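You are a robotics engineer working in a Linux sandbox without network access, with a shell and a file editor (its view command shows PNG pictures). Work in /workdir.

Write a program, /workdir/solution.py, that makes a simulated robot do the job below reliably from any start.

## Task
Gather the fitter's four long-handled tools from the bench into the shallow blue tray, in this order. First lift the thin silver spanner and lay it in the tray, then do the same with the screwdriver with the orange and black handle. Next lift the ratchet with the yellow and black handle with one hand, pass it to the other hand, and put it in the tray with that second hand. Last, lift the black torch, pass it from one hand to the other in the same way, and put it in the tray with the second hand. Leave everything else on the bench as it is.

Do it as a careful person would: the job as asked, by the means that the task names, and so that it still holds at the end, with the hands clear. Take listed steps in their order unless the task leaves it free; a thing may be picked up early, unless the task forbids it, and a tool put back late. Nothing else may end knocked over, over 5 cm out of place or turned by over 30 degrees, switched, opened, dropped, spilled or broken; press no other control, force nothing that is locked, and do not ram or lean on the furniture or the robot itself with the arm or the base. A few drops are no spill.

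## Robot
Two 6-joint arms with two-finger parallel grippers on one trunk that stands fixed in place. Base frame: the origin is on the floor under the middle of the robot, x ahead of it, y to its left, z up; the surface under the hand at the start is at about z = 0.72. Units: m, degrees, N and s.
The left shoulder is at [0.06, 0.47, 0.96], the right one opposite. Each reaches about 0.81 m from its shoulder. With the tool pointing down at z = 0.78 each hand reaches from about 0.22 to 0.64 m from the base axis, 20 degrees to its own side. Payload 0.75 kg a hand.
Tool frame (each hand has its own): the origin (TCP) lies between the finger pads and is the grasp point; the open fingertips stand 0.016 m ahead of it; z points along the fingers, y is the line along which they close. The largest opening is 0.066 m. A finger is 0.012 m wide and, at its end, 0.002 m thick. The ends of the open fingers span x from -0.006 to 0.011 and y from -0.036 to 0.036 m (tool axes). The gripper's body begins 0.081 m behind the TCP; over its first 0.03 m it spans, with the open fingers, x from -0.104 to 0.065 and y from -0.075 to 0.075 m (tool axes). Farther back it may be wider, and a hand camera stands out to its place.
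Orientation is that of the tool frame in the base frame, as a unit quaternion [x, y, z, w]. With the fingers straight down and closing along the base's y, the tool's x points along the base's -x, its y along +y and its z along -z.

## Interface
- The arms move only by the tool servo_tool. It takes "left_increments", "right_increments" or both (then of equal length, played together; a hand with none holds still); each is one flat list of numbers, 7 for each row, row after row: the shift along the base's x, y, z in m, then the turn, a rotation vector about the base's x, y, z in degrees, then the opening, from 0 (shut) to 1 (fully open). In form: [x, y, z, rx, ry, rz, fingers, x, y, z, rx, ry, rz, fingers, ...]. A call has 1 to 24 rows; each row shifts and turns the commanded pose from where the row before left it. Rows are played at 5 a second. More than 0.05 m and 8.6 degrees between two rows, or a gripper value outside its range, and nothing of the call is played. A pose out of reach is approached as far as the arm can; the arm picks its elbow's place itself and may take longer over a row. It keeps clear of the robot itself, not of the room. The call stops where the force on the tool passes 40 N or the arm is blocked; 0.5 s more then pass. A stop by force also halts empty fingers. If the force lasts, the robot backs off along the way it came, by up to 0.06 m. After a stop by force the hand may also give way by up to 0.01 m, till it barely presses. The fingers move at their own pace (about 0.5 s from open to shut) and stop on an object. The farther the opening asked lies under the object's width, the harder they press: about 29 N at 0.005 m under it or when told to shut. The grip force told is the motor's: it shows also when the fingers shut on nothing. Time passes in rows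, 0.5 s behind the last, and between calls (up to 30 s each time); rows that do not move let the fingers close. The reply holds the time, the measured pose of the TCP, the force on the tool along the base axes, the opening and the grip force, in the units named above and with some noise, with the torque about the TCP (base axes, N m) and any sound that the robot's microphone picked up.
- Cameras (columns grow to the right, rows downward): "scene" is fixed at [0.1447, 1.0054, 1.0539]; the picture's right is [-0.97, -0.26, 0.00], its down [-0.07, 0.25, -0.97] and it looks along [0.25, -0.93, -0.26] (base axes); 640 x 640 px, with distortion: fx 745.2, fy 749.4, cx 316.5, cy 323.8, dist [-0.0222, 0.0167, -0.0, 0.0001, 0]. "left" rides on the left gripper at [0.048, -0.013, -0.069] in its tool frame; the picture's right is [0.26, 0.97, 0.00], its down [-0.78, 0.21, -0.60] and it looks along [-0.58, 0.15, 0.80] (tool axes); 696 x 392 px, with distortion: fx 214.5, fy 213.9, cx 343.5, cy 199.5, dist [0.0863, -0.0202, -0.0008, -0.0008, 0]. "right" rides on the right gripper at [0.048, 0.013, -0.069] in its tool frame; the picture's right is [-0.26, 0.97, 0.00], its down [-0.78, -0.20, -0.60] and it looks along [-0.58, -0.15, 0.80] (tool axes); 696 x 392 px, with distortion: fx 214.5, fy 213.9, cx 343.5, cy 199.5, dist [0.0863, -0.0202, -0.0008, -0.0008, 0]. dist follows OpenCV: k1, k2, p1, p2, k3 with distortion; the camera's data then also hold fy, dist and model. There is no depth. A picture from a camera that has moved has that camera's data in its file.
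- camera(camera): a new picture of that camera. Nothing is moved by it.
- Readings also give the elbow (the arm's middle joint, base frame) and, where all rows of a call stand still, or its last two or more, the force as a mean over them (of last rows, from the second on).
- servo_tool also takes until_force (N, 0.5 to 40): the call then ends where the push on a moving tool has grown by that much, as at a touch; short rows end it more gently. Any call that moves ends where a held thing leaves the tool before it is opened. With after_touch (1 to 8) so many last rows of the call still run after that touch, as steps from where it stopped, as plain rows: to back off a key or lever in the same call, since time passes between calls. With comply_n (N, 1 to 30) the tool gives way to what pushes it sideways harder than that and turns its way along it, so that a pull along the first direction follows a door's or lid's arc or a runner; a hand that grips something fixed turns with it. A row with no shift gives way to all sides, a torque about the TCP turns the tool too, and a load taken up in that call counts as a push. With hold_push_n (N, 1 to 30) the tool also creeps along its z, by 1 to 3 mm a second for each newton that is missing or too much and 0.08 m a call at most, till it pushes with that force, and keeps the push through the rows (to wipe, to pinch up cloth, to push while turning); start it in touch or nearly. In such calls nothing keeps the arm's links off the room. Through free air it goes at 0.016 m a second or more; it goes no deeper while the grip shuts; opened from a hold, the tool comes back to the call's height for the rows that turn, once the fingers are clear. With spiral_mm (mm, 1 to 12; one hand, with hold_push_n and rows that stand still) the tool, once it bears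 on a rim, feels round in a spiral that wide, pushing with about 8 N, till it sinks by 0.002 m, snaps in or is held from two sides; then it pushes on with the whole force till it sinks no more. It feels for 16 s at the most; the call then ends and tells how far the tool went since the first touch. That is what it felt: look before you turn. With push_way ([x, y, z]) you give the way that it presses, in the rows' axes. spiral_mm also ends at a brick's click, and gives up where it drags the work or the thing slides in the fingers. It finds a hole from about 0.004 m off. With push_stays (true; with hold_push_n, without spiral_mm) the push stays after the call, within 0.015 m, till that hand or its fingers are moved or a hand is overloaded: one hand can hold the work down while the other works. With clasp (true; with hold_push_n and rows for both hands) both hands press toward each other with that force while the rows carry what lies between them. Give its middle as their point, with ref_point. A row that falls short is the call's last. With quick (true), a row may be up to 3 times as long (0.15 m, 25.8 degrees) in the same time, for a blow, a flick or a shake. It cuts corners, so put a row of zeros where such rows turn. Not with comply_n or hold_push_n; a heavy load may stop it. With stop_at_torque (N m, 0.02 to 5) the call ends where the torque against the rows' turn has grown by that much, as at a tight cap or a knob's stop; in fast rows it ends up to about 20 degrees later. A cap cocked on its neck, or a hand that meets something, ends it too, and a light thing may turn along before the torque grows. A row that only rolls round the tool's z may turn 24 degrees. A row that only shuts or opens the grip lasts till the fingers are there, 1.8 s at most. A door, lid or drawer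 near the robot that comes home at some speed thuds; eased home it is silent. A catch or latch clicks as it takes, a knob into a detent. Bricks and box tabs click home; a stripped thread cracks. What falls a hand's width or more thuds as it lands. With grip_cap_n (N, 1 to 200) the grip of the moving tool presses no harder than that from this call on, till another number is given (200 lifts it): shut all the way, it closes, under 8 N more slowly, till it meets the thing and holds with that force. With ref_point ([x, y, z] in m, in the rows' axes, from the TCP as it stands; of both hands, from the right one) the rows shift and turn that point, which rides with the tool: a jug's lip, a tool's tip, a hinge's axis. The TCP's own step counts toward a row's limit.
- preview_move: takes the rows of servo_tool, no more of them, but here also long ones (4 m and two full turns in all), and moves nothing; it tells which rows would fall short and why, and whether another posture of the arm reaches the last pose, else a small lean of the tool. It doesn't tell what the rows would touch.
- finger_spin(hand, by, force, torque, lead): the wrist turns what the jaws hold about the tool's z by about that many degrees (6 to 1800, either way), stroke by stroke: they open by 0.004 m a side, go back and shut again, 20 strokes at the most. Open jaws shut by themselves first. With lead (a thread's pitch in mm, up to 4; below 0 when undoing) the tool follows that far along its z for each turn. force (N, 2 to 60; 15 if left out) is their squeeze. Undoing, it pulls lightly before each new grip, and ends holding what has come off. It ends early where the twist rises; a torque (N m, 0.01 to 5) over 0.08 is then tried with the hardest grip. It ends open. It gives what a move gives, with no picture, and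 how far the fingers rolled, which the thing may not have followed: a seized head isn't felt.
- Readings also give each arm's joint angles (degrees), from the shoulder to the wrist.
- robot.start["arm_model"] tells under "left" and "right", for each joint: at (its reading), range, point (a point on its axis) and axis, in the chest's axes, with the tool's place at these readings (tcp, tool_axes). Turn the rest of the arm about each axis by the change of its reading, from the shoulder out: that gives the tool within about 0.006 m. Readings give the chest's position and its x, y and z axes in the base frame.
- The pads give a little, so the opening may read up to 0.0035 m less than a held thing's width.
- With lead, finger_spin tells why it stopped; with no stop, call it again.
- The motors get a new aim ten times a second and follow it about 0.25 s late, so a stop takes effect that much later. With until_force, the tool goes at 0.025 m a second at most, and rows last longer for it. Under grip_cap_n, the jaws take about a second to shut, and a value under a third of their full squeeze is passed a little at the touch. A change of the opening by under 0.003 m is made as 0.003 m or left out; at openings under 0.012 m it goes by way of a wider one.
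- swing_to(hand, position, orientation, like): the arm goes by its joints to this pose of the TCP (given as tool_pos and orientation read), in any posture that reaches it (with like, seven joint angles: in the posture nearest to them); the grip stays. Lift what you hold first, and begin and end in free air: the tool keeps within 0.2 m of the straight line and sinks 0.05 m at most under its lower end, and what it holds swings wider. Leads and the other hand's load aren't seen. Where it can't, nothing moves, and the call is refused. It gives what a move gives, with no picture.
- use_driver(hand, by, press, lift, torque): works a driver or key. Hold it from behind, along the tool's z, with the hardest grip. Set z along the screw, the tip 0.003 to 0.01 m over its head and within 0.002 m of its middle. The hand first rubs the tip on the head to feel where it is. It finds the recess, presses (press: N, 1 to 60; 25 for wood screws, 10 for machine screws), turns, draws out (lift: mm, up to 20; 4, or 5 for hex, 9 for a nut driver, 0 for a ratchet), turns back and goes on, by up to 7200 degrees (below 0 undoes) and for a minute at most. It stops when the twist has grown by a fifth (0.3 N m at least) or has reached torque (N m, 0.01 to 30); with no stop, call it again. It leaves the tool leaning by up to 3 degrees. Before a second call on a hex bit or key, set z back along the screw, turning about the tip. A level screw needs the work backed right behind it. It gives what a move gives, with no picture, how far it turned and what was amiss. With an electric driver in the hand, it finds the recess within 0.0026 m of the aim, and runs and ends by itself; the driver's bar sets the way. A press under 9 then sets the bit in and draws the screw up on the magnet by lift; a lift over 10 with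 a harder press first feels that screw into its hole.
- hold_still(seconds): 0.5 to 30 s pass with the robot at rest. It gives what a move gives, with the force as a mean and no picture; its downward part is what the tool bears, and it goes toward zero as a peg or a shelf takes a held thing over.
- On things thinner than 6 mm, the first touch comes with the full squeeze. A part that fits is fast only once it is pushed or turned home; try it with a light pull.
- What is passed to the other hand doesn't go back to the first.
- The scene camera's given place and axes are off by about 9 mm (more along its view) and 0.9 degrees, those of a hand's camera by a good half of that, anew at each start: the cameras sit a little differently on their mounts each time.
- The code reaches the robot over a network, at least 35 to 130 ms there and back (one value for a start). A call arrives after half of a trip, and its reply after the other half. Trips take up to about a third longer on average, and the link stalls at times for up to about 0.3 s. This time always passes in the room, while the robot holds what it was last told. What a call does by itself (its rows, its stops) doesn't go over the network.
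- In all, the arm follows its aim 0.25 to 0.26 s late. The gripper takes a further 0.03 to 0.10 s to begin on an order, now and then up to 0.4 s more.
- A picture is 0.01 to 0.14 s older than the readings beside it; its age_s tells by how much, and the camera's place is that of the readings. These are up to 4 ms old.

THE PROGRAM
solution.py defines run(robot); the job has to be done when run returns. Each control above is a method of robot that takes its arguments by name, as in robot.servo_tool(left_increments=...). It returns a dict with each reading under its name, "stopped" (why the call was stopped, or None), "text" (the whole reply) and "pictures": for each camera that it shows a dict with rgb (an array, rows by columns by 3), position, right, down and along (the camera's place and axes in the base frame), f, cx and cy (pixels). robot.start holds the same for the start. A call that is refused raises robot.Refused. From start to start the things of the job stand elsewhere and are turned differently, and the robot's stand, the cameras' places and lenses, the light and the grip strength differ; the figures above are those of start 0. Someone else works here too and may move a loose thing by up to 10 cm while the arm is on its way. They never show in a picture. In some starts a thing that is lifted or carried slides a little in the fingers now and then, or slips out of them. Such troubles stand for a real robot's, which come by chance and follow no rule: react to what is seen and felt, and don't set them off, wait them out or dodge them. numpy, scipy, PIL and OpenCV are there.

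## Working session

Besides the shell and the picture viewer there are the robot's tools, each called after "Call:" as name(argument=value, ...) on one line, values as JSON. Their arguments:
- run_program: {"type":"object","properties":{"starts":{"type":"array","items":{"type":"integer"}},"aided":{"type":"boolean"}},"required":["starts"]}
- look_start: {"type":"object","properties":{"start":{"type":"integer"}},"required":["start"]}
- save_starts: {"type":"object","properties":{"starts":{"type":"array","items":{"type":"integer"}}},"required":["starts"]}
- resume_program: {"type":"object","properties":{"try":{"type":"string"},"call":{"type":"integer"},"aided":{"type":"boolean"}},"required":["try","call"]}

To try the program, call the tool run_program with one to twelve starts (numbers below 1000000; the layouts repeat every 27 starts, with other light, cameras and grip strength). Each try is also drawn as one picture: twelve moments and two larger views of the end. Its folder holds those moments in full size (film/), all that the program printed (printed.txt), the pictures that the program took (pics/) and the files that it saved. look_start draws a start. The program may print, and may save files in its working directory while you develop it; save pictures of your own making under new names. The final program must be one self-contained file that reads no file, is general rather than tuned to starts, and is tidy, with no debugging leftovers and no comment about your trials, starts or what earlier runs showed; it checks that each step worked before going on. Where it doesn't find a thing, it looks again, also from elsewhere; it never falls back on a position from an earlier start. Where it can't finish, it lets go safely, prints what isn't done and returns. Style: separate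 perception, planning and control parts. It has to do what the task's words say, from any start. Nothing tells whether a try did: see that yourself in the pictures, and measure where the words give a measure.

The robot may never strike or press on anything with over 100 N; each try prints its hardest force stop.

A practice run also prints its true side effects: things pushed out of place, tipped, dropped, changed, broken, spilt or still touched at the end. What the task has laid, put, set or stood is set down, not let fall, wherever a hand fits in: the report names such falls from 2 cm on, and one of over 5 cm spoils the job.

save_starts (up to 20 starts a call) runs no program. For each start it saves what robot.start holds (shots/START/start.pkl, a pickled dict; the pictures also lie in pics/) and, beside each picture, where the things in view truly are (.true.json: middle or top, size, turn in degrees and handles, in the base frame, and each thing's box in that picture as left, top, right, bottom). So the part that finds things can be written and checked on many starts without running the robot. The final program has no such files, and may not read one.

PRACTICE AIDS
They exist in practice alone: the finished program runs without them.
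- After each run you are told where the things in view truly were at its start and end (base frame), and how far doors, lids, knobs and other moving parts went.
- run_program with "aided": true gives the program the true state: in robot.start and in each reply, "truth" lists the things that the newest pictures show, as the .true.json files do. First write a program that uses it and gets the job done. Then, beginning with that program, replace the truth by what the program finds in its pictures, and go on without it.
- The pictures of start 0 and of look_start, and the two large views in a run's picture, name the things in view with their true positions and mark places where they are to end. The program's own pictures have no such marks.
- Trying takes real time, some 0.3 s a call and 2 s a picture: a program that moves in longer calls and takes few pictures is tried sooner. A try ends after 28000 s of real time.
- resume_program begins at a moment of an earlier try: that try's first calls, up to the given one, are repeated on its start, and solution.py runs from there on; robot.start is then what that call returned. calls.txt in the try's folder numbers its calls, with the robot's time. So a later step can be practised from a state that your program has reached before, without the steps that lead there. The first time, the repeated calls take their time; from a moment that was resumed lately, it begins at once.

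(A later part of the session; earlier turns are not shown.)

```bash
cd /workdir && cat src/70_job.py
```

```text
# ======================================================================================
# The job
# ======================================================================================

ATTEMPTS = 8
AGREEING_VIEWS = 5
HOVER = 0.045
PASS_OPENING = 0.056
WIDTH_TOLERANCE = 0.0065
SEARCH_ORDER = (SCREWDRIVER, RATCHET, TORCH, SPANNER)


class GiveUp(Exception):
    """The job can't be finished."""


class Job:
    """The steps of the job, and what is known of the bench."""

    def __init__(self, robot):
        self.arms = Arms(robot)
        self.bench = WORK_ZONE
        self.tray = None
        self.posts = NO_BALLS
        self.places = {}        # where each lying tool was last seen
        self.laid = []          # the tools that have been set down in the tray
        self.second_hand = {}   # the hand that each tool has been passed to
        self.load = None
        self.laying_hand = None

    # ---- Moving about ---------------------------------------------------------------------

    def other_tools(self, tool):
        return np.concatenate([NO_BALLS] + [other.balls(place) for other, place in self.places.items()
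                                            if other is not tool])

    def surroundings(self, tool=None, *more):
        """All that is known to be in the way, apart from this tool."""
        rim = tray_balls(self.tray) if self.tray else NO_BALLS
        return Surroundings(self.posts, padded(np.r_[rim, self.other_tools(tool)], 0.002), *more)

    def load_pose(self):
        return self.arms.pose(self.load.hand) @ self.load.in_hand

    def in_the_air(self, hand):
        """The other hand and what it holds, with room to spare."""
        balls = self.arms.bulk(OTHER[hand])
        if self.load and self.load.hand != hand:
            balls = np.r_[balls, self.load.tool.balls(self.load_pose())]
        return padded(balls, 0.015)

    def travel(self, hand, goal):
        load = self.load if self.load and self.load.hand == hand else None
        self.arms.follow({hand: plan_route(
            hand, self.arms.pose(hand), goal, self.surroundings(None, self.in_the_air(hand)),
            self.arms.asked[hand], load)})
        if load and not self.arms.grips_something(hand):
            raise Setback("it slipped out")
        if not self.arms.is_at(hand, goal, 0.035):
            raise Setback("the arm fell short")

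    def park(self, hand):
        self.arms.asked[hand] = FULL_OPENING
        if not self.arms.is_at(hand, parking(hand), 0.03):
            self.travel(hand, parking(hand))

    def rise(self, hand):
        self.arms.follow({hand: [raised(hand, self.arms.pose(hand), CARRY_HEIGHT)]}, 0.025)

    def withdraw(self, hand, distance):
        """Draws opened fingers straight back from what was between them."""
        self.arms.follow({hand: [backed_off(self.arms.pose(hand), distance)]}, 0.015)

    # ---- Looking round --------------------------------------------------------------------

    def survey(self, places):
        """Views of the bench from high up, with both hands."""
        views = []
        for x, y, yaw in places:
            goals = {hand: free_pose(x, y, SURVEY_HEIGHT, hand, yaw * DEG) for hand in HANDS}
            self.arms.follow({hand: plan_route(hand, self.arms.pose(hand), goals[hand],
                                               self.surroundings(), FULL_OPENING)
                              for hand in HANDS})
            views += [self.arms.look(hand) for hand in HANDS]
        return views

    def tray_views(self, hand, postures):
        self.park(OTHER[hand])
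        self.arms.asked[hand] = 0.0
        views = []
        for pose in plan_tray_views(self.arms.models[hand], self.tray,
                                    Surroundings(padded(self.posts, 0.025)), postures):
            self.travel(hand, pose)
            views.append(self.arms.look(hand))
        self.park(hand)
        return views

    def get_bearings(self):
        """Calibrates the arms and finds the tray, the tools and what stands in the way."""
        views = [self.arms.view_of(hand, self.arms.reading) for hand in HANDS]
        views += self.survey(SURVEY_PLACES)
        for hand in HANDS:
            locate_fingertips([view for view in views if view.model.hand == hand])
        self.tray = search_tray(views)
        if not self.tray:
            views += self.survey(SECOND_SURVEY_PLACES)
            self.tray = search_tray(views)
        if not self.tray:
            raise GiveUp("the tray wasn't found")
        self.tray, _ = calibrate(self.arms.models, views, self.tray)
        self.posts = find_posts(views, find_bench(views), NO_BALLS)
        unsure = HANDS
        for postures in (TRAY_POSTURES, SPARE_TRAY_POSTURES):
            for hand in unsure:
                views += self.tray_views(hand, postures)
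            self.tray, agreeing = calibrate(self.arms.models, views, self.tray)
            unsure = [hand for hand in HANDS if agreeing[hand] < AGREEING_VIEWS]
            if not unsure:
                break
        self.bench = find_bench(views)
        self.locate_tools(views)
        self.posts = find_posts(views, self.bench, self.other_tools(None))

    def blanked(self, view, tool=None, margin=0.004):
        """The view without the tools that are known, apart from this one."""
        balls = [padded(other.balls(place), margin) for other, place in self.places.items()
                 if other is not tool and not (other.flat and other in self.laid)]
        return view.without(np.concatenate([NO_BALLS, *balls]))

    def locate_tools(self, views):
        self.places = {tool: self.places[tool] for tool in self.laid}
        for tool in SEARCH_ORDER:
            if tool not in self.laid:
                sighting = search_tool(tool, [self.blanked(view, margin=0.01) for view in views],
                                       self.bench)
                if sighting:
                    self.places[tool] = sighting.pose

    def hunt(self, tool):
        """Looks the whole bench over for a tool whose place isn't known."""
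        views = []
        for places in (SURVEY_PLACES, SECOND_SURVEY_PLACES):
            views += self.survey(places)
            self.track_tray(views)
            self.locate_tools(views)
            if tool in self.places:
                return
            self.bench = WORK_ZONE
        raise GiveUp(f"the {tool.name} wasn't found")

    def track_tray(self, views):
        """Brings the tray's pose up to date; what lies in it goes along."""
        tray = fit_tray(views, self.tray)
        if not tray and (rough := search_tray(views)):
            turn = np.pi * (rough.R[:, 0] @ self.tray.R[:, 0] < 0)
            tray = fit_tray(views, rough @ Pose(R=rot_z(turn)))
        if tray:
            for tool in self.laid:
                self.places[tool] = tray @ self.tray.inv() @ self.places[tool]
            self.tray = tray
        return tray is not None

    def watch_tray(self, hand):
        """A free hand looks where the tray is now, keeping clear of the other one."""
        other = OTHER[hand]
        self.arms.asked[hand] = 0.0
        around = self.surroundings(None, padded(self.in_the_air(hand), 0.03))
        nearest = max(SIDE[hand] * self.arms.pose(other).p[1] + 0.15, -0.1)
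        for posture in LOOKOUT_POSTURES:
            for pose in plan_tray_views(self.arms.models[hand], self.tray, around, [posture], nearest):
                if not self.arms.is_at(hand, pose, 0.06):
                    self.travel(hand, pose)
                view = self.arms.look(hand).without(padded(self.in_the_air(hand), -0.01))
                if self.track_tray([view]):
                    return

    def spot(self, tool, view):
        """Finds a lying tool in a close view, near where it was last seen."""
        view, expected = self.blanked(view, tool), self.places[tool]
        sighting = search_tool(tool, [view], zone_around(expected.p, 0.18, self.bench), expected)
        for _ in range(2 * bool(sighting)):
            place = resting(tool, sighting.pose, self.tray, self.other_tools(tool))
            sighting = refine(tool, [view], place, (0.004, 0.002, 1.5 * DEG))
        return sighting

    def inspect(self, hand, tool, like):
        """Looks at a lying tool from close by, with the hand turned much like a given pose."""
        self.arms.asked[hand] = FULL_OPENING
        for _ in range(3):
            expected = self.places[tool]
            self.travel(hand, plan_close_view(hand, expected, like, self.surroundings()))
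            sighting = self.spot(tool, self.arms.look(hand))
            if not sighting:
                del self.places[tool]
                raise Setback("it isn't where it was expected")
            self.places[tool] = sighting.pose
            if np.linalg.norm(sighting.pose.p - expected.p) < 0.02 and sighting.seen > 0.8:
                break
            like = sighting.pose @ expected.inv() @ like

    # ---- Lifting --------------------------------------------------------------------------

    def plan_laying(self, hand, tool, grips):
        later = []
        for other in TOOLS:
            if other in self.places and other not in self.laid and other is not tool:
                first, last = plan_hands(other, self.places[other], self.tray, None)[0]
                later.append((other, last, other.balance if first == last else other.pass_grips[1]))
        laid = {other: self.places[other] for other in self.laid}
        return plan_laying(hand, tool, grips, later, self.tray, laid, self.surroundings(tool))

    def plan_grasp(self, tool, hand, laying_hand):
        x = tool.balance if hand == laying_hand else tool.pass_grips[0]
        grasps = plan_grasps(hand, tool, self.places[tool], x, self.surroundings(tool))
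        now = self.arms.pose(hand)
        grasps = [charged(grasp, 0.2 * now.gap(grasp.pose)[1]) for grasp in grasps]
        if hand != laying_hand:
            return cheapest(charged(grasp, 10 * (not leaves_room(hand, tool, grasp.grip)))
                            for grasp in grasps)
        grip = self.plan_laying(hand, tool, [(grasp.grip, grasp.cost) for grasp in grasps]).grip
        return next(grasp for grasp in grasps if grasp.grip is grip)

    def confirm(self, hand, tool):
        if not still_there(tool, self.blanked(self.arms.look(hand), tool), self.places[tool]):
            raise Setback("it has been moved")

    def shut_on(self, hand, tool, x):
        """Shuts the fingers and checks that what stops them is as wide as the tool."""
        if abs(self.arms.set_opening(hand, 0.0) - 2 * tool.half_width(x)) > WIDTH_TOLERANCE:
            raise Setback("the fingers didn't get hold of it")

    def lift(self, tool):
        pairs = plan_hands(tool, self.places[tool], self.tray, self.second_hand.get(tool))[:2]
        grasps = {pair: self.plan_grasp(tool, *pair) for pair in pairs}
        hand, self.laying_hand = min(pairs, key=lambda pair: posture_cost(pair[0], grasps[pair].pose) > HOPELESS)
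        self.park(OTHER[hand])
        self.inspect(hand, tool, grasps[hand, self.laying_hand].pose)
        grasp = self.plan_grasp(tool, hand, self.laying_hand)
        self.arms.asked[hand] = grasp.opening
        self.travel(hand, backed_off(grasp.pose, 0.055))
        self.arms.settle(hand, backed_off(grasp.pose, 0.055), 0.004)
        self.confirm(hand, tool)
        if self.arms.close_in(hand, grasp.pose.shifted(UP * 0.003 * tool.flat)) > 0.006:
            raise Setback("the fingers met something on the way down")
        if tool.flat:
            self.arms.touch_down(hand)
        self.confirm(hand, tool)
        in_hand = self.arms.pose(hand).inv() @ self.places[tool]
        self.shut_on(hand, tool, grip_place(in_hand))
        self.load = Load(hand, tool, centred(in_hand))
        del self.places[tool]
        self.rise(hand)

    # ---- Passing --------------------------------------------------------------------------

    def offer(self, grip):
        """Holds the tool out so that the other hand can take it with this grip."""
        giver = self.load.hand
        pose, cost = plan_pass(self.load, grip, self.tray, self.surroundings(), self.arms.pose(giver))
        if cost > HOPELESS:
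            raise Setback("it hangs too awkwardly to be passed")
        giving = facing(giver, pose, self.load.in_hand)
        if not self.arms.is_at(giver, giving, 0.02):
            self.travel(giver, giving)
            self.arms.settle(giver, giving, 0.006)

    def examine_offer(self):
        """The taking hand looks how the tool really sits in the giving one."""
        giver, tool = self.load.hand, self.load.tool
        taker, pose = OTHER[giver], unrolled(self.load_pose())
        around = self.surroundings(None, self.in_the_air(taker))
        for overview in plan_overviews(taker, pose, around)[:9:4]:
            self.travel(taker, overview)
            view = self.blanked(self.arms.look(taker)).without(padded(self.arms.bulk(giver), 0.004))
            if sighting := fit_offered(tool, view, pose, grip_place(self.load.in_hand)):
                seen = sighting.pose @ pose.inv() @ self.load_pose()
                self.load.in_hand = self.arms.pose(giver).inv() @ seen
                return
        raise Setback("it can't be made out in the hand")

    def hand_over(self):
        giver, tool = self.load.hand, self.load.tool
        taker = OTHER[giver]
        self.park(taker)
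        wished = self.plan_laying(taker, tool, grips_at(tool.pass_grips[1])).grip
        self.offer(wished)
        self.examine_offer()
        self.offer(wished)
        pose = unrolled(self.load_pose())
        grip = plan_taking(taker, tool, pose, wished, self.arms.bulk(giver))
        if not grip:
            raise Setback("there is no room on it for the second hand")
        taking = facing(taker, pose, grip)
        self.arms.asked[taker] = PASS_OPENING
        self.travel(taker, backed_off(taking, PASS_APPROACH))
        self.arms.settle(taker, backed_off(taking, 0.045), 0.003)
        if not self.arms.grips_something(giver):
            raise Setback("it slipped out")
        if self.arms.close_in(taker, taking) > 0.006:
            raise Setback("the second hand met something")
        in_hand = self.arms.pose(taker).inv() @ taking @ grip
        self.shut_on(taker, tool, grip_place(in_hand))
        self.load = Load(taker, tool, centred(in_hand))
        self.second_hand[tool] = taker
        self.arms.set_opening(giver, PASS_OPENING)
        self.withdraw(giver, PASS_APPROACH)
        self.park(giver)

    # ---- Setting down ---------------------------------------------------------------------

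    def hover(self, stance):
        hand, above = self.load.hand, stance.pose.shifted(UP * HOVER)
        self.travel(hand, raised(hand, stance.pose, CARRY_HEIGHT))
        self.arms.follow({hand: [above]}, 0.025)
        self.arms.settle(hand, above, 0.003)

    def lower(self, stance):
        """Lowers the held tool to its place and lets go of it."""
        hand, tool = self.load.hand, self.load.tool
        short = self.arms.close_in(hand, stance.pose.shifted(-UP * 0.001))
        if not self.arms.grips_something(hand):
            raise Setback("it slipped out")
        if short > TRAY_RIM:
            raise Setback("it met something on the way down")
        self.load, self.places[tool] = None, stance.place
        self.arms.set_opening(hand, self.arms.opening(hand) + RELEASE_PLAY)
        self.withdraw(hand, 0.05)

    def lay_in_tray(self):
        hand, tool = self.load.hand, self.load.tool
        for _ in range(4):
            tray, stance = self.tray, self.plan_laying(hand, tool, [(self.load.in_hand, 0.0)])
            self.hover(stance)
            self.watch_tray(OTHER[hand])
            shift, turn = tray.gap(self.tray)
            if shift < 0.012 and turn < 4 * DEG:
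                break
        else:
            raise Setback("the tray doesn't stay put")
        moved = self.tray @ tray.inv()
        stance = replace(stance, pose=moved @ stance.pose, place=moved @ stance.place)
        self.arms.settle(hand, stance.pose.shifted(UP * HOVER), 0.003)
        self.lower(stance)
        self.watch_tray(OTHER[hand])
        self.park(OTHER[hand])
        self.inspect(hand, tool, stance.pose)
        if not lies_in(self.tray, tool, self.places[tool]):
            raise Setback("it doesn't lie wholly in the tray")
        self.laid.append(tool)

    def put_back(self):
        """Lays the held tool on a free part of the bench."""
        hand = self.load.hand
        self.park(OTHER[hand])
        self.rise(hand)
        stance = plan_rest(self.load, self.arms.pose(hand).p, self.tray, self.surroundings())
        self.hover(stance)
        self.lower(stance)

    # ---- The whole ------------------------------------------------------------------------

    def recover(self):
        """Ends with both hands empty and clear of the bench."""
        if self.load and not self.arms.grips_something(self.load.hand):
            pose = self.load_pose()
            self.places[self.load.tool] = self.load.tool.lying(*pose.p[:2], pose.yaw)
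            self.load = None
        for hand in HANDS:
            if not (self.load and self.load.hand == hand):
                if self.arms.asked[hand] == 0:
                    self.arms.set_opening(hand, self.arms.opening(hand) + 0.014)
                if self.arms.pose(hand).p[2] < PASS_HEIGHT + 0.02:
                    self.withdraw(hand, 0.06)
                self.rise(hand)
        if self.load:
            self.put_back()

    def fetch(self, tool):
        """Gets one tool into the tray, starting over after each setback."""
        for attempt in range(ATTEMPTS):
            try:
                if attempt:
                    self.recover()
                if tool not in self.places:
                    self.hunt(tool)
                self.lift(tool)
                if self.load.hand != self.laying_hand:
                    self.hand_over()
                self.lay_in_tray()
                return
            except Setback as setback:
                print(f"The {tool.name}: {setback}.")
        raise GiveUp(f"the {tool.name} couldn't be put in the tray")

    def clear_away(self):
        for _ in range(3):
            try:
                self.recover()
                for hand in HANDS:
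                    self.park(hand)
                return
            except Setback as setback:
                print(f"Clearing the hands: {setback}.")

    def run(self):
        try:
            self.get_bearings()
            for tool in TOOLS:
                self.fetch(tool)
        except (GiveUp, Setback) as reason:
            print(f"Stopped: {reason}.")
        self.clear_away()
        missing = [tool.name for tool in TOOLS if tool not in self.laid]
        print("Not in the tray: " + ", ".join(missing) + "." if missing else "All four are in the tray.")


def run(robot):
    Job(robot).run()
```

```bash
cd /workdir && cat src/10_base.py src/20_shapes.py
```

```text
"""Gather the spanner, screwdriver, ratchet and torch into the blue tray.

The arms' readings are off by constant joint offsets, so the program first calibrates both
arms and their cameras against the fingertips and the tray.  It then fetches the tools one
by one, looking again before every grasp, pass and set-down and checking each afterwards.

Parts: geometry, known shapes, perception, planning, control, the job.
Lengths are in metres and angles in radians; poses are in the base frame unless named otherwise.
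"""
import copy
import itertools
from dataclasses import dataclass, replace
from functools import cached_property

import cv2
import numpy as np
from scipy import ndimage, optimize
from scipy.spatial.transform import Rotation


# ======================================================================================
# Geometry
# ======================================================================================

DEG = np.pi / 180
UP = np.array([0.0, 0.0, 1.0])
HANDS = ("left", "right")
SIDE = {"left": 1, "right": -1}
OTHER = {"left": "right", "right": "left"}
DOWNWARD = np.diag([-1.0, 1.0, -1.0])


def rot_x(angle):
    c, s = np.cos(angle), np.sin(angle)
    return np.array([[1, 0, 0], [0, c, -s], [0, s, c]])


def rot_y(angle):
    c, s = np.cos(angle), np.sin(angle)
    return np.array([[c, 0, s], [0, 1, 0], [-s, 0, c]])


def rot_z(angle):
    c, s = np.cos(angle), np.sin(angle)
    return np.array([[c, -s, 0], [s, c, 0], [0, 0, 1]])


def rotation(vector):
    return cv2.Rodrigues(np.array(vector, float))[0]


def rotation_vector(matrix):
    skew = (matrix - matrix.T)[[2, 0, 1], [1, 2, 0]] / 2
    sine = np.linalg.norm(skew)
    return skew * np.arctan2(sine, (np.trace(matrix) - 1) / 2) / max(sine, 1e-12)


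def quaternion_matrix(quaternion):
    x, y, z, w = np.array(quaternion) / np.linalg.norm(quaternion)
    cross = np.array([[0, -z, y], [z, 0, -x], [-y, x, 0]])
    return np.eye(3) + 2 * w * cross + 2 * cross @ cross


def unit(vectors):
    return vectors / np.maximum(np.linalg.norm(vectors, axis=-1, keepdims=True), 1e-12)


def ramp(value, zero, one):
    return np.clip((value - zero) / (one - zero), 0, 1)


def lattice(*axes):
    return np.stack(np.meshgrid(*axes, indexing="ij"), -1)


class Pose:
    """A rigid placement: position p and axes R (as columns)."""

    def __init__(self, p=(0, 0, 0), R=None):
        self.p = np.array(p, float)
        self.R = np.eye(3) if R is None else np.array(R, float)

    def __matmul__(self, other):
        return Pose(self.p + self.R @ other.p, self.R @ other.R)

    def inv(self):
        return Pose(-self.R.T @ self.p, self.R.T)

    def apply(self, points):
        return np.asarray(points) @ self.R.T + self.p

    def local(self, points):
        return (np.asarray(points) - self.p) @ self.R

    def shifted(self, shift):
        return Pose(self.p + shift, self.R)

    def nudged(self, step):
        """Shifted by step[:3] and turned in place by the rotation vector step[3:]."""
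        return Pose(self.p + step[:3], rotation(step[3:]) @ self.R)

    def step_to(self, other):
        return np.r_[other.p - self.p, rotation_vector(other.R @ self.R.T)]

    def gap(self, other):
        """Distance and angle to another pose."""
        step = self.step_to(other)
        return np.linalg.norm(step[:3]), np.linalg.norm(step[3:])

    @property
    def yaw(self):
        return np.arctan2(self.R[1, 0], self.R[0, 0])


SHOULDER = {hand: np.array([0.06, 0.47 * SIDE[hand], 0.96]) for hand in HANDS}
UPPER_ARM, FOREARM, WRIST_TO_TCP, ELBOW_CRANK = 0.3059, 0.300, 0.1997, 11.31 * DEG
FLANGE = np.array([[0.0, 0, 1], [0, 1, 0], [-1, 0, 0]])
JOINT_RANGE = np.array([[-175, 175], [-104, 70], [11, 178], [-175, 175], [0, 126],
                        [-175, 175]]) * DEG


def joints_of(hand, reading):
    """The six moving joints of a reading, with the same senses for both arms."""
    joints = np.array(reading[hand + "_joint angles"])[[0, 1, 3, 4, 5, 6]] * DEG
    return joints * [-1, 1, 1, -1, 1, -1] if hand == "left" else joints


def forward(hand, q):
    waist = rot_z(q[0])
    elbow = SHOULDER[hand] + waist @ rot_y(q[1] + ELBOW_CRANK)[:, 2] * UPPER_ARM
    forearm = waist @ rot_y(q[1] + q[2] - np.pi / 2)
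    axes = forearm @ rot_x(q[3]) @ rot_y(q[4]) @ rot_x(q[5]) @ FLANGE
    return Pose(elbow + forearm[:, 0] * FOREARM + axes[:, 2] * WRIST_TO_TCP, axes)


def reach(hand, point):
    """Level distance from the shoulder to a point."""
    return np.linalg.norm((point - SHOULDER[hand])[:2])


def stretch(hand, pose):
    """Distance from the shoulder to the wrist."""
    return np.linalg.norm(pose.p - pose.R[:, 2] * WRIST_TO_TCP - SHOULDER[hand])


def inverse(hand, pose):
    """Joints for a pose, elbow up; for a pose out of reach, those of the nearest one."""
    wrist = pose.p - pose.R[:, 2] * WRIST_TO_TCP - SHOULDER[hand]
    d = np.clip(np.linalg.norm(wrist), 0.05, UPPER_ARM + FOREARM - 1e-4)
    rise = np.arccos((UPPER_ARM**2 + d * d - FOREARM**2) / (2 * UPPER_ARM * d))
    bend = np.arccos((d * d - UPPER_ARM**2 - FOREARM**2) / (2 * UPPER_ARM * FOREARM))
    waist = np.arctan2(wrist[1], wrist[0])
    shoulder = np.arctan2(np.hypot(wrist[0], wrist[1]), wrist[2]) - rise - ELBOW_CRANK
    elbow = bend + ELBOW_CRANK
    m = (rot_z(waist) @ rot_y(shoulder + elbow - np.pi / 2)).T @ pose.R @ FLANGE.T
    return np.array([waist, shoulder, elbow, np.arctan2(m[1, 0], -m[2, 0]),
                     np.arccos(np.clip(m[0, 0], -1, 1)), np.arctan2(m[0, 1], m[0, 2])])
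# ======================================================================================
# Known shapes
# ======================================================================================

BENCH = 0.72
WORK_ZONE = ((0.14, 0.72), (-0.68, 0.82))
TRAY_HALF = np.array([0.13, 0.075])
TRAY_RIM, TRAY_FLOOR, TRAY_WALL, TRAY_CORNER = 0.022, 0.002, 0.003, 0.008
LOW_POST, TALL_POST = 0.08, 0.22
FULL_OPENING = 0.066
FINGERTIP = 0.016
HAND_BOXES = np.array([[[-0.028, -0.075, -0.125], [0.028, 0.075, -0.081]],
                       [[-0.104, -0.03, -0.135], [0.0, 0.03, -0.081]],
                       [[0.0, -0.03, -0.11], [0.065, 0.03, -0.062]],
                       [[-0.045, -0.045, -0.26], [0.045, 0.045, -0.11]]])
HAND_CORNERS = np.concatenate([lattice(*box.T).reshape(-1, 3) for box in HAND_BOXES])
HAND_BODY = np.array([[0, -0.05, -0.105, 0.035], [0, 0.05, -0.105, 0.035], [0, 0, -0.11, 0.045],
                      [0.04, 0, -0.087, 0.034], [-0.075, 0, -0.108, 0.037], [0, 0, -0.16, 0.05],
                      [0, 0, -0.21, 0.05]])
NO_BALLS = np.zeros((0, 4))
TRUNK = np.concatenate(
    [lattice([x], np.arange(-0.6, 0.61, 0.04), [z], [0.05]).reshape(-1, 4)
     for x, z in ((0.145, 0.74), (0.145, 0.8), (0.08, 0.8))]
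    + [lattice([0.06], [-0.47, 0.47], [0.86, 0.94, 1.02], [0.095]).reshape(-1, 4)])


@dataclass(frozen=True)
class Tool:
    """A long thing.  Its frame: x along it towards the working end, z up when it lies."""
    name: str
    outline: tuple      # (x, half width) along it
    bands: tuple        # (from x, to x, look)
    full_agreement: float   # how well a clear picture of it matches the outline and the bands
    height: float       # of its axis above what it lies on, at x = 0
    slope: float        # of its axis when it lies
    balance: float      # x at which one hand alone holds it best
    grip_range: tuple   # between these x it can be held
    pass_grips: tuple   # x of the giving and of the taking hand; empty if it can't be passed
    must_pass: bool = False
    flat: bool = False

    def half_width(self, x):
        return np.interp(x, *zip(*self.outline))

    def half_height(self, x):
        width = self.half_width(x)
        if self.flat:
            return np.minimum(width, self.height)
        return np.minimum(width, self.height + self.slope * np.asarray(x))

    def can_be_held_at(self, x):
        return self.grip_range[0] <= x <= self.grip_range[1]

    @property
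    def half_length(self):
        return self.outline[-1][0]

    def lying(self, x, y, yaw, support=BENCH):
        return Pose([x, y, support + self.height], rot_z(yaw) @ rot_y(-self.slope))

    def spine(self, spacing=0.01):
        """Points along the axis, in the tool's frame."""
        x = np.linspace(-1, 1, int(2 * self.half_length / spacing) + 1) * self.half_length
        return np.c_[x, 0 * x, 0 * x]

    def ends(self, pose):
        return pose.apply(np.outer([-1, 1], [self.half_length, 0, 0]))

    def balls(self, pose):
        """Its bulk at a pose, as rows of x, y, z and radius."""
        spine = self.spine()
        return np.c_[pose.apply(spine), self.half_height(spine[:, 0])]


SPANNER = Tool(
    "spanner",
    outline=((-0.087, 0.003), (-0.083, 0.009), (-0.076, 0.011), (-0.069, 0.009),
             (-0.062, 0.0066), (0.0, 0.006), (0.045, 0.0066), (0.06, 0.008), (0.066, 0.012),
             (0.074, 0.0146), (0.082, 0.013), (0.087, 0.008)),
    bands=((-0.087, -0.03, "steel"), (-0.03, 0.03, "steel"), (0.03, 0.087, "steel")),
    full_agreement=0.5, height=0.004, slope=0.0, balance=0.003, grip_range=(-0.04, 0.04), pass_grips=(), flat=True)
SCREWDRIVER = Tool(
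    "screwdriver",
    outline=((-0.102, 0.005), (-0.1, 0.01), (-0.096, 0.0145), (-0.088, 0.017), (-0.078, 0.017),
             (-0.05, 0.016), (-0.033, 0.0135), (-0.023, 0.0118), (-0.007, 0.0132),
             (-0.001, 0.01), (0.001, 0.003), (0.095, 0.003), (0.102, 0.001)),
    bands=((-0.102, -0.08, "orange"), (-0.08, -0.023, "dark"), (-0.023, 0.0, "orange"),
           (0.001, 0.102, "steel")),
    full_agreement=0.62, height=0.012, slope=-0.04, balance=-0.045, grip_range=(-0.085, -0.006),
    pass_grips=(-0.064, -0.028))
RATCHET = Tool(
    "ratchet",
    outline=((-0.0995, 0.004), (-0.097, 0.009), (-0.093, 0.0128), (-0.084, 0.015),
             (-0.05, 0.014), (-0.035, 0.0127), (-0.021, 0.0108), (0.0, 0.0113), (0.005, 0.009),
             (0.0065, 0.0052), (0.05, 0.0056), (0.066, 0.0075), (0.072, 0.013), (0.083, 0.0165),
             (0.094, 0.0125), (0.0995, 0.004)),
    bands=((-0.0995, -0.079, "yellow"), (-0.079, -0.021, "dark"), (-0.021, 0.005, "yellow"),
           (0.0065, 0.0995, "steel")),
    full_agreement=0.61, height=0.012, slope=0.0, balance=0.043, grip_range=(0.015, 0.062),
    pass_grips=(0.02, 0.05), must_pass=True)
TORCH = Tool(
    "torch",
    outline=((-0.0835, 0.013), (-0.08, 0.0142), (0.02, 0.0142), (0.043, 0.022),
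             (0.0835, 0.022)),
    bands=((-0.0835, -0.03, "dark"), (-0.03, 0.025, "dark"), (0.025, 0.0835, "dark")),
    full_agreement=0.55, height=0.0193, slope=0.06, balance=-0.005, grip_range=(-0.045, 0.02),
    pass_grips=(0.012, -0.021), must_pass=True)
TOOLS = (SPANNER, SCREWDRIVER, RATCHET, TORCH)


def finger_planes(opening, side, margin):
    """Normals and offsets of the half-spaces that enclose one finger, in the hand's frame."""
    inner = opening / 2
    planes = np.array([
        (0, -side, 0, -inner), (0, side, 0, inner + 0.03), (0, 0, 1, FINGERTIP),
        (0, 0, -1, 0.09), (1, 0, 0, 0.033), (-1, 0, 0, 0.029),
        (1, 0, 0.42, 0.0075 + 0.42 * FINGERTIP), (-1, 0, 0.42, 0.003 + 0.42 * FINGERTIP),
        (0, side, 0.45, inner + 0.002 + 0.45 * FINGERTIP)])
    return planes[:, :3], planes[:, 3] + margin


def hand_balls(pose, opening):
    """A hand's bulk, as rows of x, y, z and radius."""
    back = np.arange(0.005, 0.09, 0.006)
    radius = np.minimum(0.0048 + 0.39 * back, 0.03)
    fingers = [np.c_[0.002 + 0 * back, side * opening / 2 + 0 * back, FINGERTIP - back, radius]
               for side in (-1, 1)]
    balls = np.r_[fingers[0], fingers[1], HAND_BODY]
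    return np.c_[pose.apply(balls[:, :3]), balls[:, 3]]


def padded(balls, margin):
    return balls + [0, 0, 0, margin]


def fingertip_edges(opening, side):
    """The three outline edges of a fingertip that its hand's camera sees, as rows of points."""
    inner = side * (opening / 2 + 0.0005)
    back = np.linspace(0.002, 0.016, 8)[:, None]
    near, far = np.array([0.0078, inner, FINGERTIP]), np.array([-0.003, inner, FINGERTIP])
    return (near + [0, side * 0.001, 0] + back * [0.21, side * 0.44, -1],
            near + (far - near) * np.linspace(0.2, 0.8, 8)[:, None],
            far + back * [-0.19, 0, -1])


def tray_distance(points, inset=0.0):
    """Signed distance of points (in the tray's frame) from its outline; inside is negative."""
    beyond = np.abs(points[..., :2]) - (TRAY_HALF - inset - TRAY_CORNER)
    return (np.linalg.norm(np.maximum(beyond, 0), axis=-1) + np.minimum(beyond.max(-1), 0)
            - TRAY_CORNER)


def tray_balls(tray):
    """The tray's rim, as rows of x, y, z and radius."""
    x, y = TRAY_HALF - TRAY_WALL / 2
    rim = np.r_[lattice(np.linspace(-x, x, 27), [-y, y], [TRAY_RIM - 0.003]).reshape(-1, 3),
                lattice([-x, x], np.linspace(-y, y, 16), [TRAY_RIM - 0.003]).reshape(-1, 3)]
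    return np.c_[tray.apply(rim), np.full(len(rim), 0.003)]
```

```bash
cd /workdir && cat src/30_perception.py
```

```text
# ======================================================================================
# Perception
# ======================================================================================

class ArmModel:
    """How one arm and its camera truly stand, given what their readings say."""

    def __init__(self, hand, start):
        self.hand = hand
        told = start["arm_model"][hand]
        chest = Pose(start["chest position"], np.transpose(start["chest axes"]))
        tcp = chest @ Pose(told["tcp"], np.transpose(told["tool_axes"]))
        self.told_mount = tcp.inv() @ camera_pose(start["pictures"][hand])
        self.mount = self.shifted_mount = self.told_mount
        self.lens = Lens.of(start["pictures"][hand])
        self.offsets = np.zeros(6)
        self.white = None

    def true_pose(self, joints, told):
        return forward(self.hand, joints + self.offsets) @ forward(self.hand, joints).inv() @ told

    def told_pose(self, true):
        joints = inverse(self.hand, true)
        return forward(self.hand, joints - self.offsets) @ forward(self.hand, joints).inv() @ true


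def camera_pose(picture):
    u, _, v = np.linalg.svd(np.transpose([picture["right"], picture["down"], picture["along"]]))
    return Pose(picture["position"], u @ v)


@dataclass(frozen=True)
class Lens:
    focal: tuple
    centre: tuple
    distortion: tuple
    size: tuple

    @classmethod
    def of(cls, picture):
        return cls((picture["f"], picture.get("fy", picture["f"])), (picture["cx"], picture["cy"]),
                   tuple(picture.get("dist", np.zeros(5))), picture["rgb"].shape[1::-1])

    def project(self, points):
        """Pixels of points given in the camera's frame; far off the picture if out of view."""
        flat = points[..., :2] / np.maximum(points[..., 2:], 1e-4)
        x, y = flat[..., 0], flat[..., 1]
        r2 = np.minimum(x * x + y * y, 3.2)
        k1, k2, p1, p2, k3 = self.distortion
        radial = 1 + r2 * (k1 + r2 * (k2 + r2 * k3))
        flat = np.clip(flat, -4, 4)
        x, y = flat[..., 0], flat[..., 1]
        bent = np.stack([x * radial + 2 * p1 * x * y + p2 * (r2 + 2 * x * x),
                         y * radial + 2 * p2 * x * y + p1 * (r2 + 2 * y * y)], -1)
        return np.where(points[..., 2:] > 1e-3, bent * self.focal + self.centre, -1000.0)

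    def rays(self, pixels):
        (fx, fy), (cx, cy) = self.focal, self.centre
        flat = cv2.undistortPointsIter(
            np.array(pixels, float).reshape(-1, 1, 2),
            np.array([[fx, 0, cx], [0, fy, cy], [0, 0, 1]]), np.array(self.distortion),
            None, None, (cv2.TERM_CRITERIA_COUNT, 12, 0)).reshape(np.shape(pixels))
        return np.concatenate([flat, np.ones_like(flat[..., :1])], -1)

    @cached_property
    def all_rays(self):
        pixels = lattice(np.arange(self.size[1]), np.arange(self.size[0]))[..., ::-1]
        return self.rays(pixels).astype(np.float32)


def sample(image, pixels, outside=np.nan):
    """Bilinear values of an image at an array of pixels."""
    flat = pixels.reshape(-1, 2).astype(np.float32)
    padded = np.pad(flat, ((0, -len(flat) % 1024), (0, 0))).reshape(-1, 1024, 2)
    values = cv2.remap(image, padded, None, cv2.INTER_LINEAR, borderValue=float(outside))
    return values.ravel()[:len(flat)].reshape(pixels.shape[:-1])


def blur(image, sigma):
    return cv2.GaussianBlur(image, (0, 0), sigma)


def grow(mask, radius):
    disc = cv2.getStructuringElement(cv2.MORPH_ELLIPSE, (2 * radius + 1,) * 2)
    return cv2.dilate(mask.astype(np.uint8), disc) > 0


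def in_work_zone(points):
    (x0, x1), (y0, y1) = WORK_ZONE
    x, y = points[..., 0], points[..., 1]
    return (x > x0) & (x < x1) & (y > y0) & (y < y1)


class View:
    """One picture of a hand's camera, with where it was taken from."""

    def __init__(self, picture, model, joints, opening):
        self.rgb = picture["rgb"]
        self.model, self.lens, self.joints, self.opening = model, model.lens, joints, opening
        self.told_hand = camera_pose(picture) @ model.told_mount.inv()
        self.covered = np.zeros(self.rgb.shape[:2], bool)
        self.masked = {}

    @property
    def hand(self):
        return self.model.true_pose(self.joints, self.told_hand)

    @property
    def camera(self):
        return self.hand @ self.model.mount

    def pixels(self, points):
        return self.lens.project(self.camera.local(points))

    def level_points(self, rays, height):
        """Where rays (in the camera's frame) meet the level plane at this height."""
        camera = self.camera
        rays = rays @ camera.R.T.astype(np.float32)
        return camera.p + rays * ((height - camera.p[2]) / np.minimum(rays[..., 2:], -1e-3))

    def ground(self, height):
        return self.level_points(self.lens.all_rays, height)

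    def without(self, balls):
        """This view with balls (such as the parts of a known thing) blanked out."""
        rays = unit(self.lens.all_rays[::2, ::2])
        mask = np.zeros(rays.shape[:2], bool)
        for centre, radius in zip(self.camera.local(balls[:, :3]), balls[:, 3]):
            distance = np.linalg.norm(centre)
            limit = np.sqrt(max(1 - (radius / distance)**2, 0))
            mask |= rays @ (centre / distance).astype(np.float32) > limit
        view = copy.copy(self)
        view.covered = self.covered | (cv2.resize(mask.astype(np.uint8), self.lens.size) > 0)
        view.masked = {}
        return view

    @cached_property
    def fingers(self):
        mount = self.model.mount
        rays = self.lens.all_rays[::2, ::2] @ mount.R.T.astype(np.float32)
        mask = np.zeros(rays.shape[:2], bool)
        for side in (-1, 1):
            normals, offsets = finger_planes(self.opening, side, margin=0.001)
            rate = rays @ normals.T.astype(np.float32)
            reach = (offsets - normals @ mount.p) / np.where(rate == 0, 1e-9, rate)
            enter = np.where(rate < 0, reach, 0).max(-1)
            mask |= enter < np.where(rate >= 0, reach, np.inf).min(-1)
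        return grow(cv2.resize(mask.astype(np.uint8), self.lens.size), 2)

    @cached_property
    def colour(self):
        """The picture scaled so that the grey bench is about (1, 1, 1)."""
        smooth = blur(self.rgb.astype(np.float32), 0.8)
        if self.model.white is None:
            pixels = smooth[in_work_zone(self.ground(BENCH)) & ~self.fingers]
            plain = np.ptp(pixels, axis=1) < 0.25 * pixels.max(1)
            self.model.white = np.median(pixels[plain] if plain.sum() > 500 else pixels, axis=0)
        return smooth / self.model.white + 0.02

    @cached_property
    def looks(self):
        """For each kind of surface, how much each pixel looks like it (0 to 1)."""
        red, green, blue = cv2.split(self.colour)
        bright = np.maximum(np.maximum(red, green), blue)
        warm = ramp((red - blue) / (red + blue + 0.15), 0.1, 0.32)
        hue = (red - green) / np.maximum(red - blue, 0.05)
        tray = (ramp((blue - green) / (blue + green + 0.1), 0.07, 0.17)
                * ramp((green - red) / np.maximum(blue - green, 0.02), 1.0, 0.65))
        log = np.log(bright + 0.1)
        edges = blur(cv2.magnitude(cv2.Sobel(log, -1, 1, 0), cv2.Sobel(log, -1, 0, 1)) / 8, 1.0)
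        grain = np.percentile(edges[~self.fingers], 30)
        edges = np.maximum(edges - 1.5 * grain, 0)
        edges = edges / (edges + np.float32(0.02))
        dark = ramp(log, 0.2, -1.1) * (1 - warm) * (1 - tray)
        floor = ramp(blur((2 * green - red - blue) / (red + green + blue), 2), 0.025, 0.06)
        return {"warm": warm, "blue": tray, "dark": dark, "steel": edges * (1 - warm) * (1 - tray),
                "vivid": ramp((red - blue) / (red + blue + 0.15), 0.3, 0.45) * ramp(red, 0.7, 1.0),
                "bench": np.maximum((1 - floor) * ramp(dark, 0.7, 0.4), tray),
                "bare": np.maximum(ramp(np.abs(red - blue), 0.2, 0.12) * ramp(edges, 0.5, 0.4)
                                   * ramp(np.abs(np.log(bright)), 0.6, 0.4), tray),
                "yellow": warm * ramp(hue, 0.5, 0.35), "orange": warm * ramp(hue, 0.42, 0.58),
                "busy": np.max([ramp(edges, 0.2, 0.7), ramp(dark, 0.4, 0.7), warm, floor / 2], 0)}

    @cached_property
    def log_colour(self):
        return cv2.split(np.log(self.colour + 0.1))

    def look(self, kind):
        """One of the looks, with NaN where the fingers or a held tool are in the way."""
        if kind not in self.masked:
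            self.masked[kind] = np.where(self.fingers | self.covered, np.float32("nan"),
                                         self.looks[kind])
        return self.masked[kind]


# ---- Searching the bench from above -----------------------------------------------------

def mosaic(views, kind, points):
    """A look at these points, averaged over the views (nearer ones count more)."""
    total, weight = np.zeros(points.shape[:-1]), np.zeros(points.shape[:-1])
    for view in views:
        values = sample(view.look(kind), view.pixels(points))
        nearness = np.isfinite(values) / ((points - view.camera.p)**2).sum(-1)**2
        total += np.nan_to_num(values) * nearness
        weight += nearness
    return np.where(weight > 0, total / np.maximum(weight, 1e-9), np.nan).astype(np.float32)


def sweep(parts, cell, yaws):
    """Tries a pattern at every cell and yaw; returns each cell's best score and its yaw.

    A part is a map and some points; the score is the product of the maps' means at the points.
    """
    pad = int(max(np.linalg.norm(points[:, :2], axis=1).max() for _, points in parts) / cell) + 2
    rows, columns = parts[0][0].shape
    maps = [np.pad(values, pad, mode="edge") for values, _ in parts]
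    best, best_yaw = np.zeros((rows, columns), np.float32), np.zeros((rows, columns))
    for yaw in yaws:
        score = 1
        for values, (_, points) in zip(maps, parts):
            offsets = np.rint(points[:, :2] @ rot_z(yaw)[:2, :2].T / cell).astype(int) + pad
            score = score * sum(values[i:i + rows, j:j + columns] for i, j in offsets) / len(points)
        best_yaw[score > best] = yaw
        best = np.maximum(best, score)
    return best, best_yaw


def level_grid(zone, cell, height):
    (x0, x1), (y0, y1) = zone
    return lattice(np.arange(x0, x1, cell), np.arange(y0, y1, cell), [height])[:, :, 0]


def zone_around(point, radius, limits):
    middle = np.clip(point[:2], *np.transpose(limits))
    return [np.clip([at - radius, at + radius], *limit) for at, limit in zip(middle, limits)]


def find_bench(views):
    """The part of the work zone that the bench takes up."""
    grid = level_grid(WORK_ZONE, 0.01, BENCH)
    grey = np.nan_to_num(mosaic(views, "bench", grid), nan=0.5)
    zone = []
    for axis, places in enumerate((grid[:, 0, 0], grid[0, :, 1])):
        gain = np.r_[0, np.cumsum(np.median(grey, axis=1 - axis) - 0.9)]
        first, last = np.unravel_index(np.triu(gain - gain[:, None]).argmax(), (len(gain),) * 2)
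        zone.append((places[first] - 0.01, places[last - 1] + 0.01))
    return zone


def votes(views, maps, points):
    """The sum of the views' maps at these points, and how many of the views see each point."""
    values = np.array([sample(own + 0 * view.look("bare"), view.pixels(points))
                       for own, view in zip(maps, views)])
    return np.nansum(values, 0), np.isfinite(values).sum(0)


def columns(spots, top):
    """Balls that fill the air from the bench up to a height, over these spots."""
    spots = np.unique(np.rint(spots[:, :2] / 0.02), axis=0) * 0.02
    return np.reshape([[x, y, BENCH + height, 0.018] for x, y in spots
                       for height in np.arange(top - 0.012, 0, -0.025)], (-1, 4))


def find_posts(views, zone, known):
    """Balls round the things that stand in a zone of the bench, apart from the known balls.

    A thing stands where no view sees bare bench through the air just above a spot.  It counts
    as a bottle if it is broad or has a vivid top at a bottle's height, else as low.
    """
    grid = level_grid(zone, 0.005, BENCH)
    bare = [cv2.erode(view.looks["bare"], np.ones((3, 3))) for view in views]
    vivid = [cv2.dilate(view.looks["vivid"], np.ones((5, 5))) for view in views]
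    low, tops = grid[..., 0] > zone[0][0] + 0.04, False
    for height in (0.005, 0.02, 0.035, 0.05):
        clear, seen = votes(views, bare, grid + UP * height)
        low &= (clear < 0.25 * seen) & (seen >= 2)
    for height in (0.165, 0.175, 0.185):
        bright, seen = votes(views, vivid, grid + UP * height)
        tops |= (bright > 1.5) & (bright > 0.5 * seen)
    for ball in known:
        low &= np.linalg.norm(grid[..., :2] - ball[:2], axis=-1) > ball[3] + 0.028
    low = ndimage.binary_opening(low, np.ones((3, 3)))
    tops &= grow(low, 5)
    middles = ~grow(~low, 6)
    labels, count = ndimage.label(grow(tops, 4))
    for middle in ndimage.center_of_mass(tops, labels, range(1, count + 1)):
        middles[tuple(np.rint(middle).astype(int))] = True
    tall = grow(middles, 6) | tops | (low & grow(tops, 6))
    return np.r_[columns(grid[low & ~tall], LOW_POST), columns(grid[tall], TALL_POST)]


# ---- The tray -----------------------------------------------------------------------------

def search_tray(views):
    """The tray's rough pose, or None if too little blue is seen."""
    cell = 0.005
    grid = level_grid(WORK_ZONE, cell, BENCH + TRAY_RIM / 2)
    blue = mosaic(views, "blue", grid)
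    inside = lattice(np.linspace(-1, 1, 13), np.linspace(-1, 1, 7)).reshape(-1, 2)
    outside = inside[np.abs(inside).max(1) == 1] * (TRAY_HALF + 0.01)
    score, yaw = sweep([(np.nan_to_num(blue, nan=0.3), inside * (TRAY_HALF - 0.005)),
                        (1 - np.nan_to_num(blue, nan=0.2), outside)],
                       cell, np.arange(0, 180, 4) * DEG)
    best = np.unravel_index(score.argmax(), score.shape)
    return Pose([*grid[best][:2], BENCH], rot_z(yaw[best])) if score[best] > 0.35 else None


def tray_outline(view, tray):
    """Rays (in the camera's frame) to the outer edge of the blue that lies near the tray."""
    near = tray_distance(tray.local(view.ground(BENCH + TRAY_RIM / 2))) < 0.06
    hidden = view.fingers | view.covered
    mask = ((view.looks["blue"] > 0.5) & near & ~hidden).astype(np.uint8)
    mask = cv2.morphologyEx(mask, cv2.MORPH_OPEN, np.ones((3, 3), np.uint8))
    contours = [c[:, 0] for c in cv2.findContours(mask, cv2.RETR_EXTERNAL, cv2.CHAIN_APPROX_NONE)[0]
                if cv2.contourArea(c) > 120]
    if not contours:
        return np.zeros((0, 3))
    pixels = np.concatenate(contours)
    straight = (view.lens.rays(pixels)[:, :2] * view.lens.focal).astype(np.float32)
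    hull = cv2.convexHull(straight)
    outer = np.array([cv2.pointPolygonTest(hull, (float(x), float(y)), True) < 2.5
                      for x, y in straight])
    blocked = grow(np.pad((hidden | ~near)[1:-1, 1:-1], 1, constant_values=True), 4)
    pixels = pixels[outer & ~blocked[pixels[:, 1], pixels[:, 0]]]
    if len(pixels) < 10:
        return np.zeros((0, 3))
    smooth = blur(mask.astype(np.float32), 2)
    normals = -unit(np.stack([cv2.Sobel(smooth, -1, *order)[pixels[:, 1], pixels[:, 0]]
                              for order in ((1, 0), (0, 1))], -1))
    steps = np.linspace(-3, 3, 25)
    blueness = view.colour[..., 2] - view.colour[..., :2].mean(-1)
    profile = sample(blueness, pixels[:, None] + steps[:, None] * normals[:, None], 0)
    fall = np.maximum(profile[:, :-2] - profile[:, 2:], 0)**3 + 1e-12
    offset = fall @ steps[1:-1] / fall.sum(1)
    return view.lens.rays(pixels + offset[:, None] * normals)


def outline_misfit(rays, camera, tray, focal):
    """By how many pixels rays miss the outline of the tray (rim or foot, whichever shows)."""
    seen_from = tray.inv() @ camera
    rays = rays @ seen_from.R.T
    misses = []
    for height, inset in ((TRAY_RIM, 0.0), (0.0, 0.002)):
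        depth = (height - seen_from.p[2]) / np.minimum(rays[:, 2], -0.02)
        misses.append(tray_distance(seen_from.p + depth[:, None] * rays, inset) * focal / depth)
    return np.minimum(*misses)


def robust_fit(misfit, prior):
    """Least squares that sheds outliers step by step; prior holds each unknown's spread."""
    x, weights = np.zeros(len(prior)), 1.0
    for scale in (20, 5, 2, 1, 0.7):
        fit = optimize.least_squares(
            lambda x: np.r_[misfit(x) * weights / max(scale / 2, 1), x / prior], x,
            x_scale=prior, max_nfev=8)
        x = fit.x
        weights = 1 / (1 + (misfit(x) / (2 * scale))**2)
    jacobian = fit.jac[:-len(prior)]
    return x, jacobian.T @ jacobian, np.abs(misfit(x)) < 1.5


def fit_tray(views, tray):
    """The tray's pose refined from its outline, or None if the outline doesn't settle it."""
    seen = [(rays, view) for view in views if len(rays := tray_outline(view, tray))]
    if not seen:
        return None

    def placed(x):
        return tray.nudged(np.array([x[0], x[1], 0, 0, 0, x[2]]))

    def misfit(x):
        return np.concatenate([outline_misfit(rays, view.camera, placed(x), view.lens.focal[0]) / 2
                               for rays, view in seen])

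    x, _, good = robust_fit(misfit, np.array([0.02, 0.02, 0.2]))
    matched = placed(x).local(np.concatenate(
        [view.level_points(rays, BENCH + TRAY_RIM / 2) for rays, view in seen])[good])
    bearings = np.arctan2(*(matched[:, :2] / TRAY_HALF).T)
    covered = len(np.unique(np.floor(bearings / (10 * DEG)))) / 36
    fit_tray.dbg = round(good.mean(), 2), round(covered, 2)
    return placed(x) if good.mean() > 0.6 and covered > 0.45 else None


def tray_sighting(view, tray):
    """The camera's pose in the tray's frame and its weight matrix, or None."""
    rays, camera = tray_outline(view, tray), view.camera
    if len(rays) < 150:
        return None
    x, information, good = robust_fit(
        lambda x: outline_misfit(rays, camera.nudged(x), tray, view.lens.focal[0]),
        np.array([0.03] * 3 + [0.1] * 3))
    if good.mean() < 0.7:
        return None
    play = np.diag([0.001] * 3 + [0.25 * DEG] * 3)**2
    covariance = np.linalg.inv(information / 4 + np.eye(6)) + play
    return tray.inv() @ camera.nudged(x), np.linalg.cholesky(np.linalg.inv(covariance)).T


# ---- Calibration --------------------------------------------------------------------------

def locate_fingertips(views):
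    """Moves the camera's mount so that the fingertips appear where these views show them.

    The views share one opening.  Returns how well the outline matched (0 to 1).
    """
    model, lens = views[0].model, views[0].lens
    brightest = np.max([blur(view.rgb.max(2).astype(np.float32), 0.7) for view in views], axis=0)
    log = np.log(brightest + 8)
    edges = np.array([fingertip_edges(views[0].opening, side) for side in (-1, 1)])

    def contrast(shifts, width):
        pixels = lens.project((edges - model.told_mount.p - shifts[:, None, None, None])
                              @ model.told_mount.R)
        normals = unit(pixels[..., -1:, :] - pixels[..., :1, :])[..., ::-1] * [1, -1]
        outward = pixels.mean(-2, keepdims=True) - pixels.mean((-2, -3), keepdims=True)
        normals *= np.sign((normals * outward).sum(-1, keepdims=True))
        step = sample(log, pixels + width * normals, 0) - sample(log, pixels - width * normals, 0)
        return np.tanh(step).mean((1, 2, 3))

    shift = np.zeros(3)
    for span, width in ((0.014, 5.0), (0.005, 2.5), (0.002, 1.2), (0.0008, 1.0)):
        shifts = shift + lattice(*[np.linspace(-span, span, 13)] * 3).reshape(-1, 3)
        scores = contrast(shifts, width)
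        shift = shifts[np.argsort(scores)[-8:]].mean(0)
    model.mount = model.shifted_mount = model.told_mount.shifted(shift)
    for view in views:
        view.__dict__.pop("fingers", None)
    return contrast(shift[None], 3.0)[0]


def calibrate(models, views, tray):
    """Fits the joint offsets and the cameras' tilts to where the views show the tray.

    Returns the tray's pose and, for each hand, how many of its views agree with the fit.
    """
    sightings = [(view, *seen) for view in views if (seen := tray_sighting(view, tray))]
    spread_of_arm = np.r_[np.array([1.2, 0.9, 0.9, 2.2, 2.2, 2.2, 0.4, 0.4, 0.4]) * DEG,
                          0.0007, 0.0004, 0.0012]
    spread = np.r_[spread_of_arm, spread_of_arm, 0.05, 0.05, 0.2]
    tips = Pose([0.002, 0, FINGERTIP])

    def adopt(x):
        for model, own in zip(models.values(), (x[:12], x[12:24])):
            model.offsets = own[:6]
            model.mount = tips @ Pose(own[9:], rotation(own[6:9])) @ tips.inv() @ model.shifted_mount
        return tray.nudged(np.array([x[24], x[25], 0, 0, 0, x[26]]))

    def misfits(x):
        placed = adopt(x)
        return np.reshape([weight @ view.camera.step_to(placed @ seen)
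                           for view, seen, weight in sightings], (-1, 6))

    x = np.zeros(len(spread))
    for loss, limit in (("linear", np.inf), ("soft_l1", 3.0), ("soft_l1", 3.0)):
        x = optimize.least_squares(lambda x: np.r_[misfits(x).ravel(), x / spread], x,
                                   x_scale=spread, loss=loss, f_scale=2.5, max_nfev=10).x
        sightings = list(itertools.compress(sightings, (misfits(x)**2).mean(1) < limit**2))
    return adopt(x), {hand: sum(view.model.hand == hand for view, _, _ in sightings)
                      for hand in HANDS}
```

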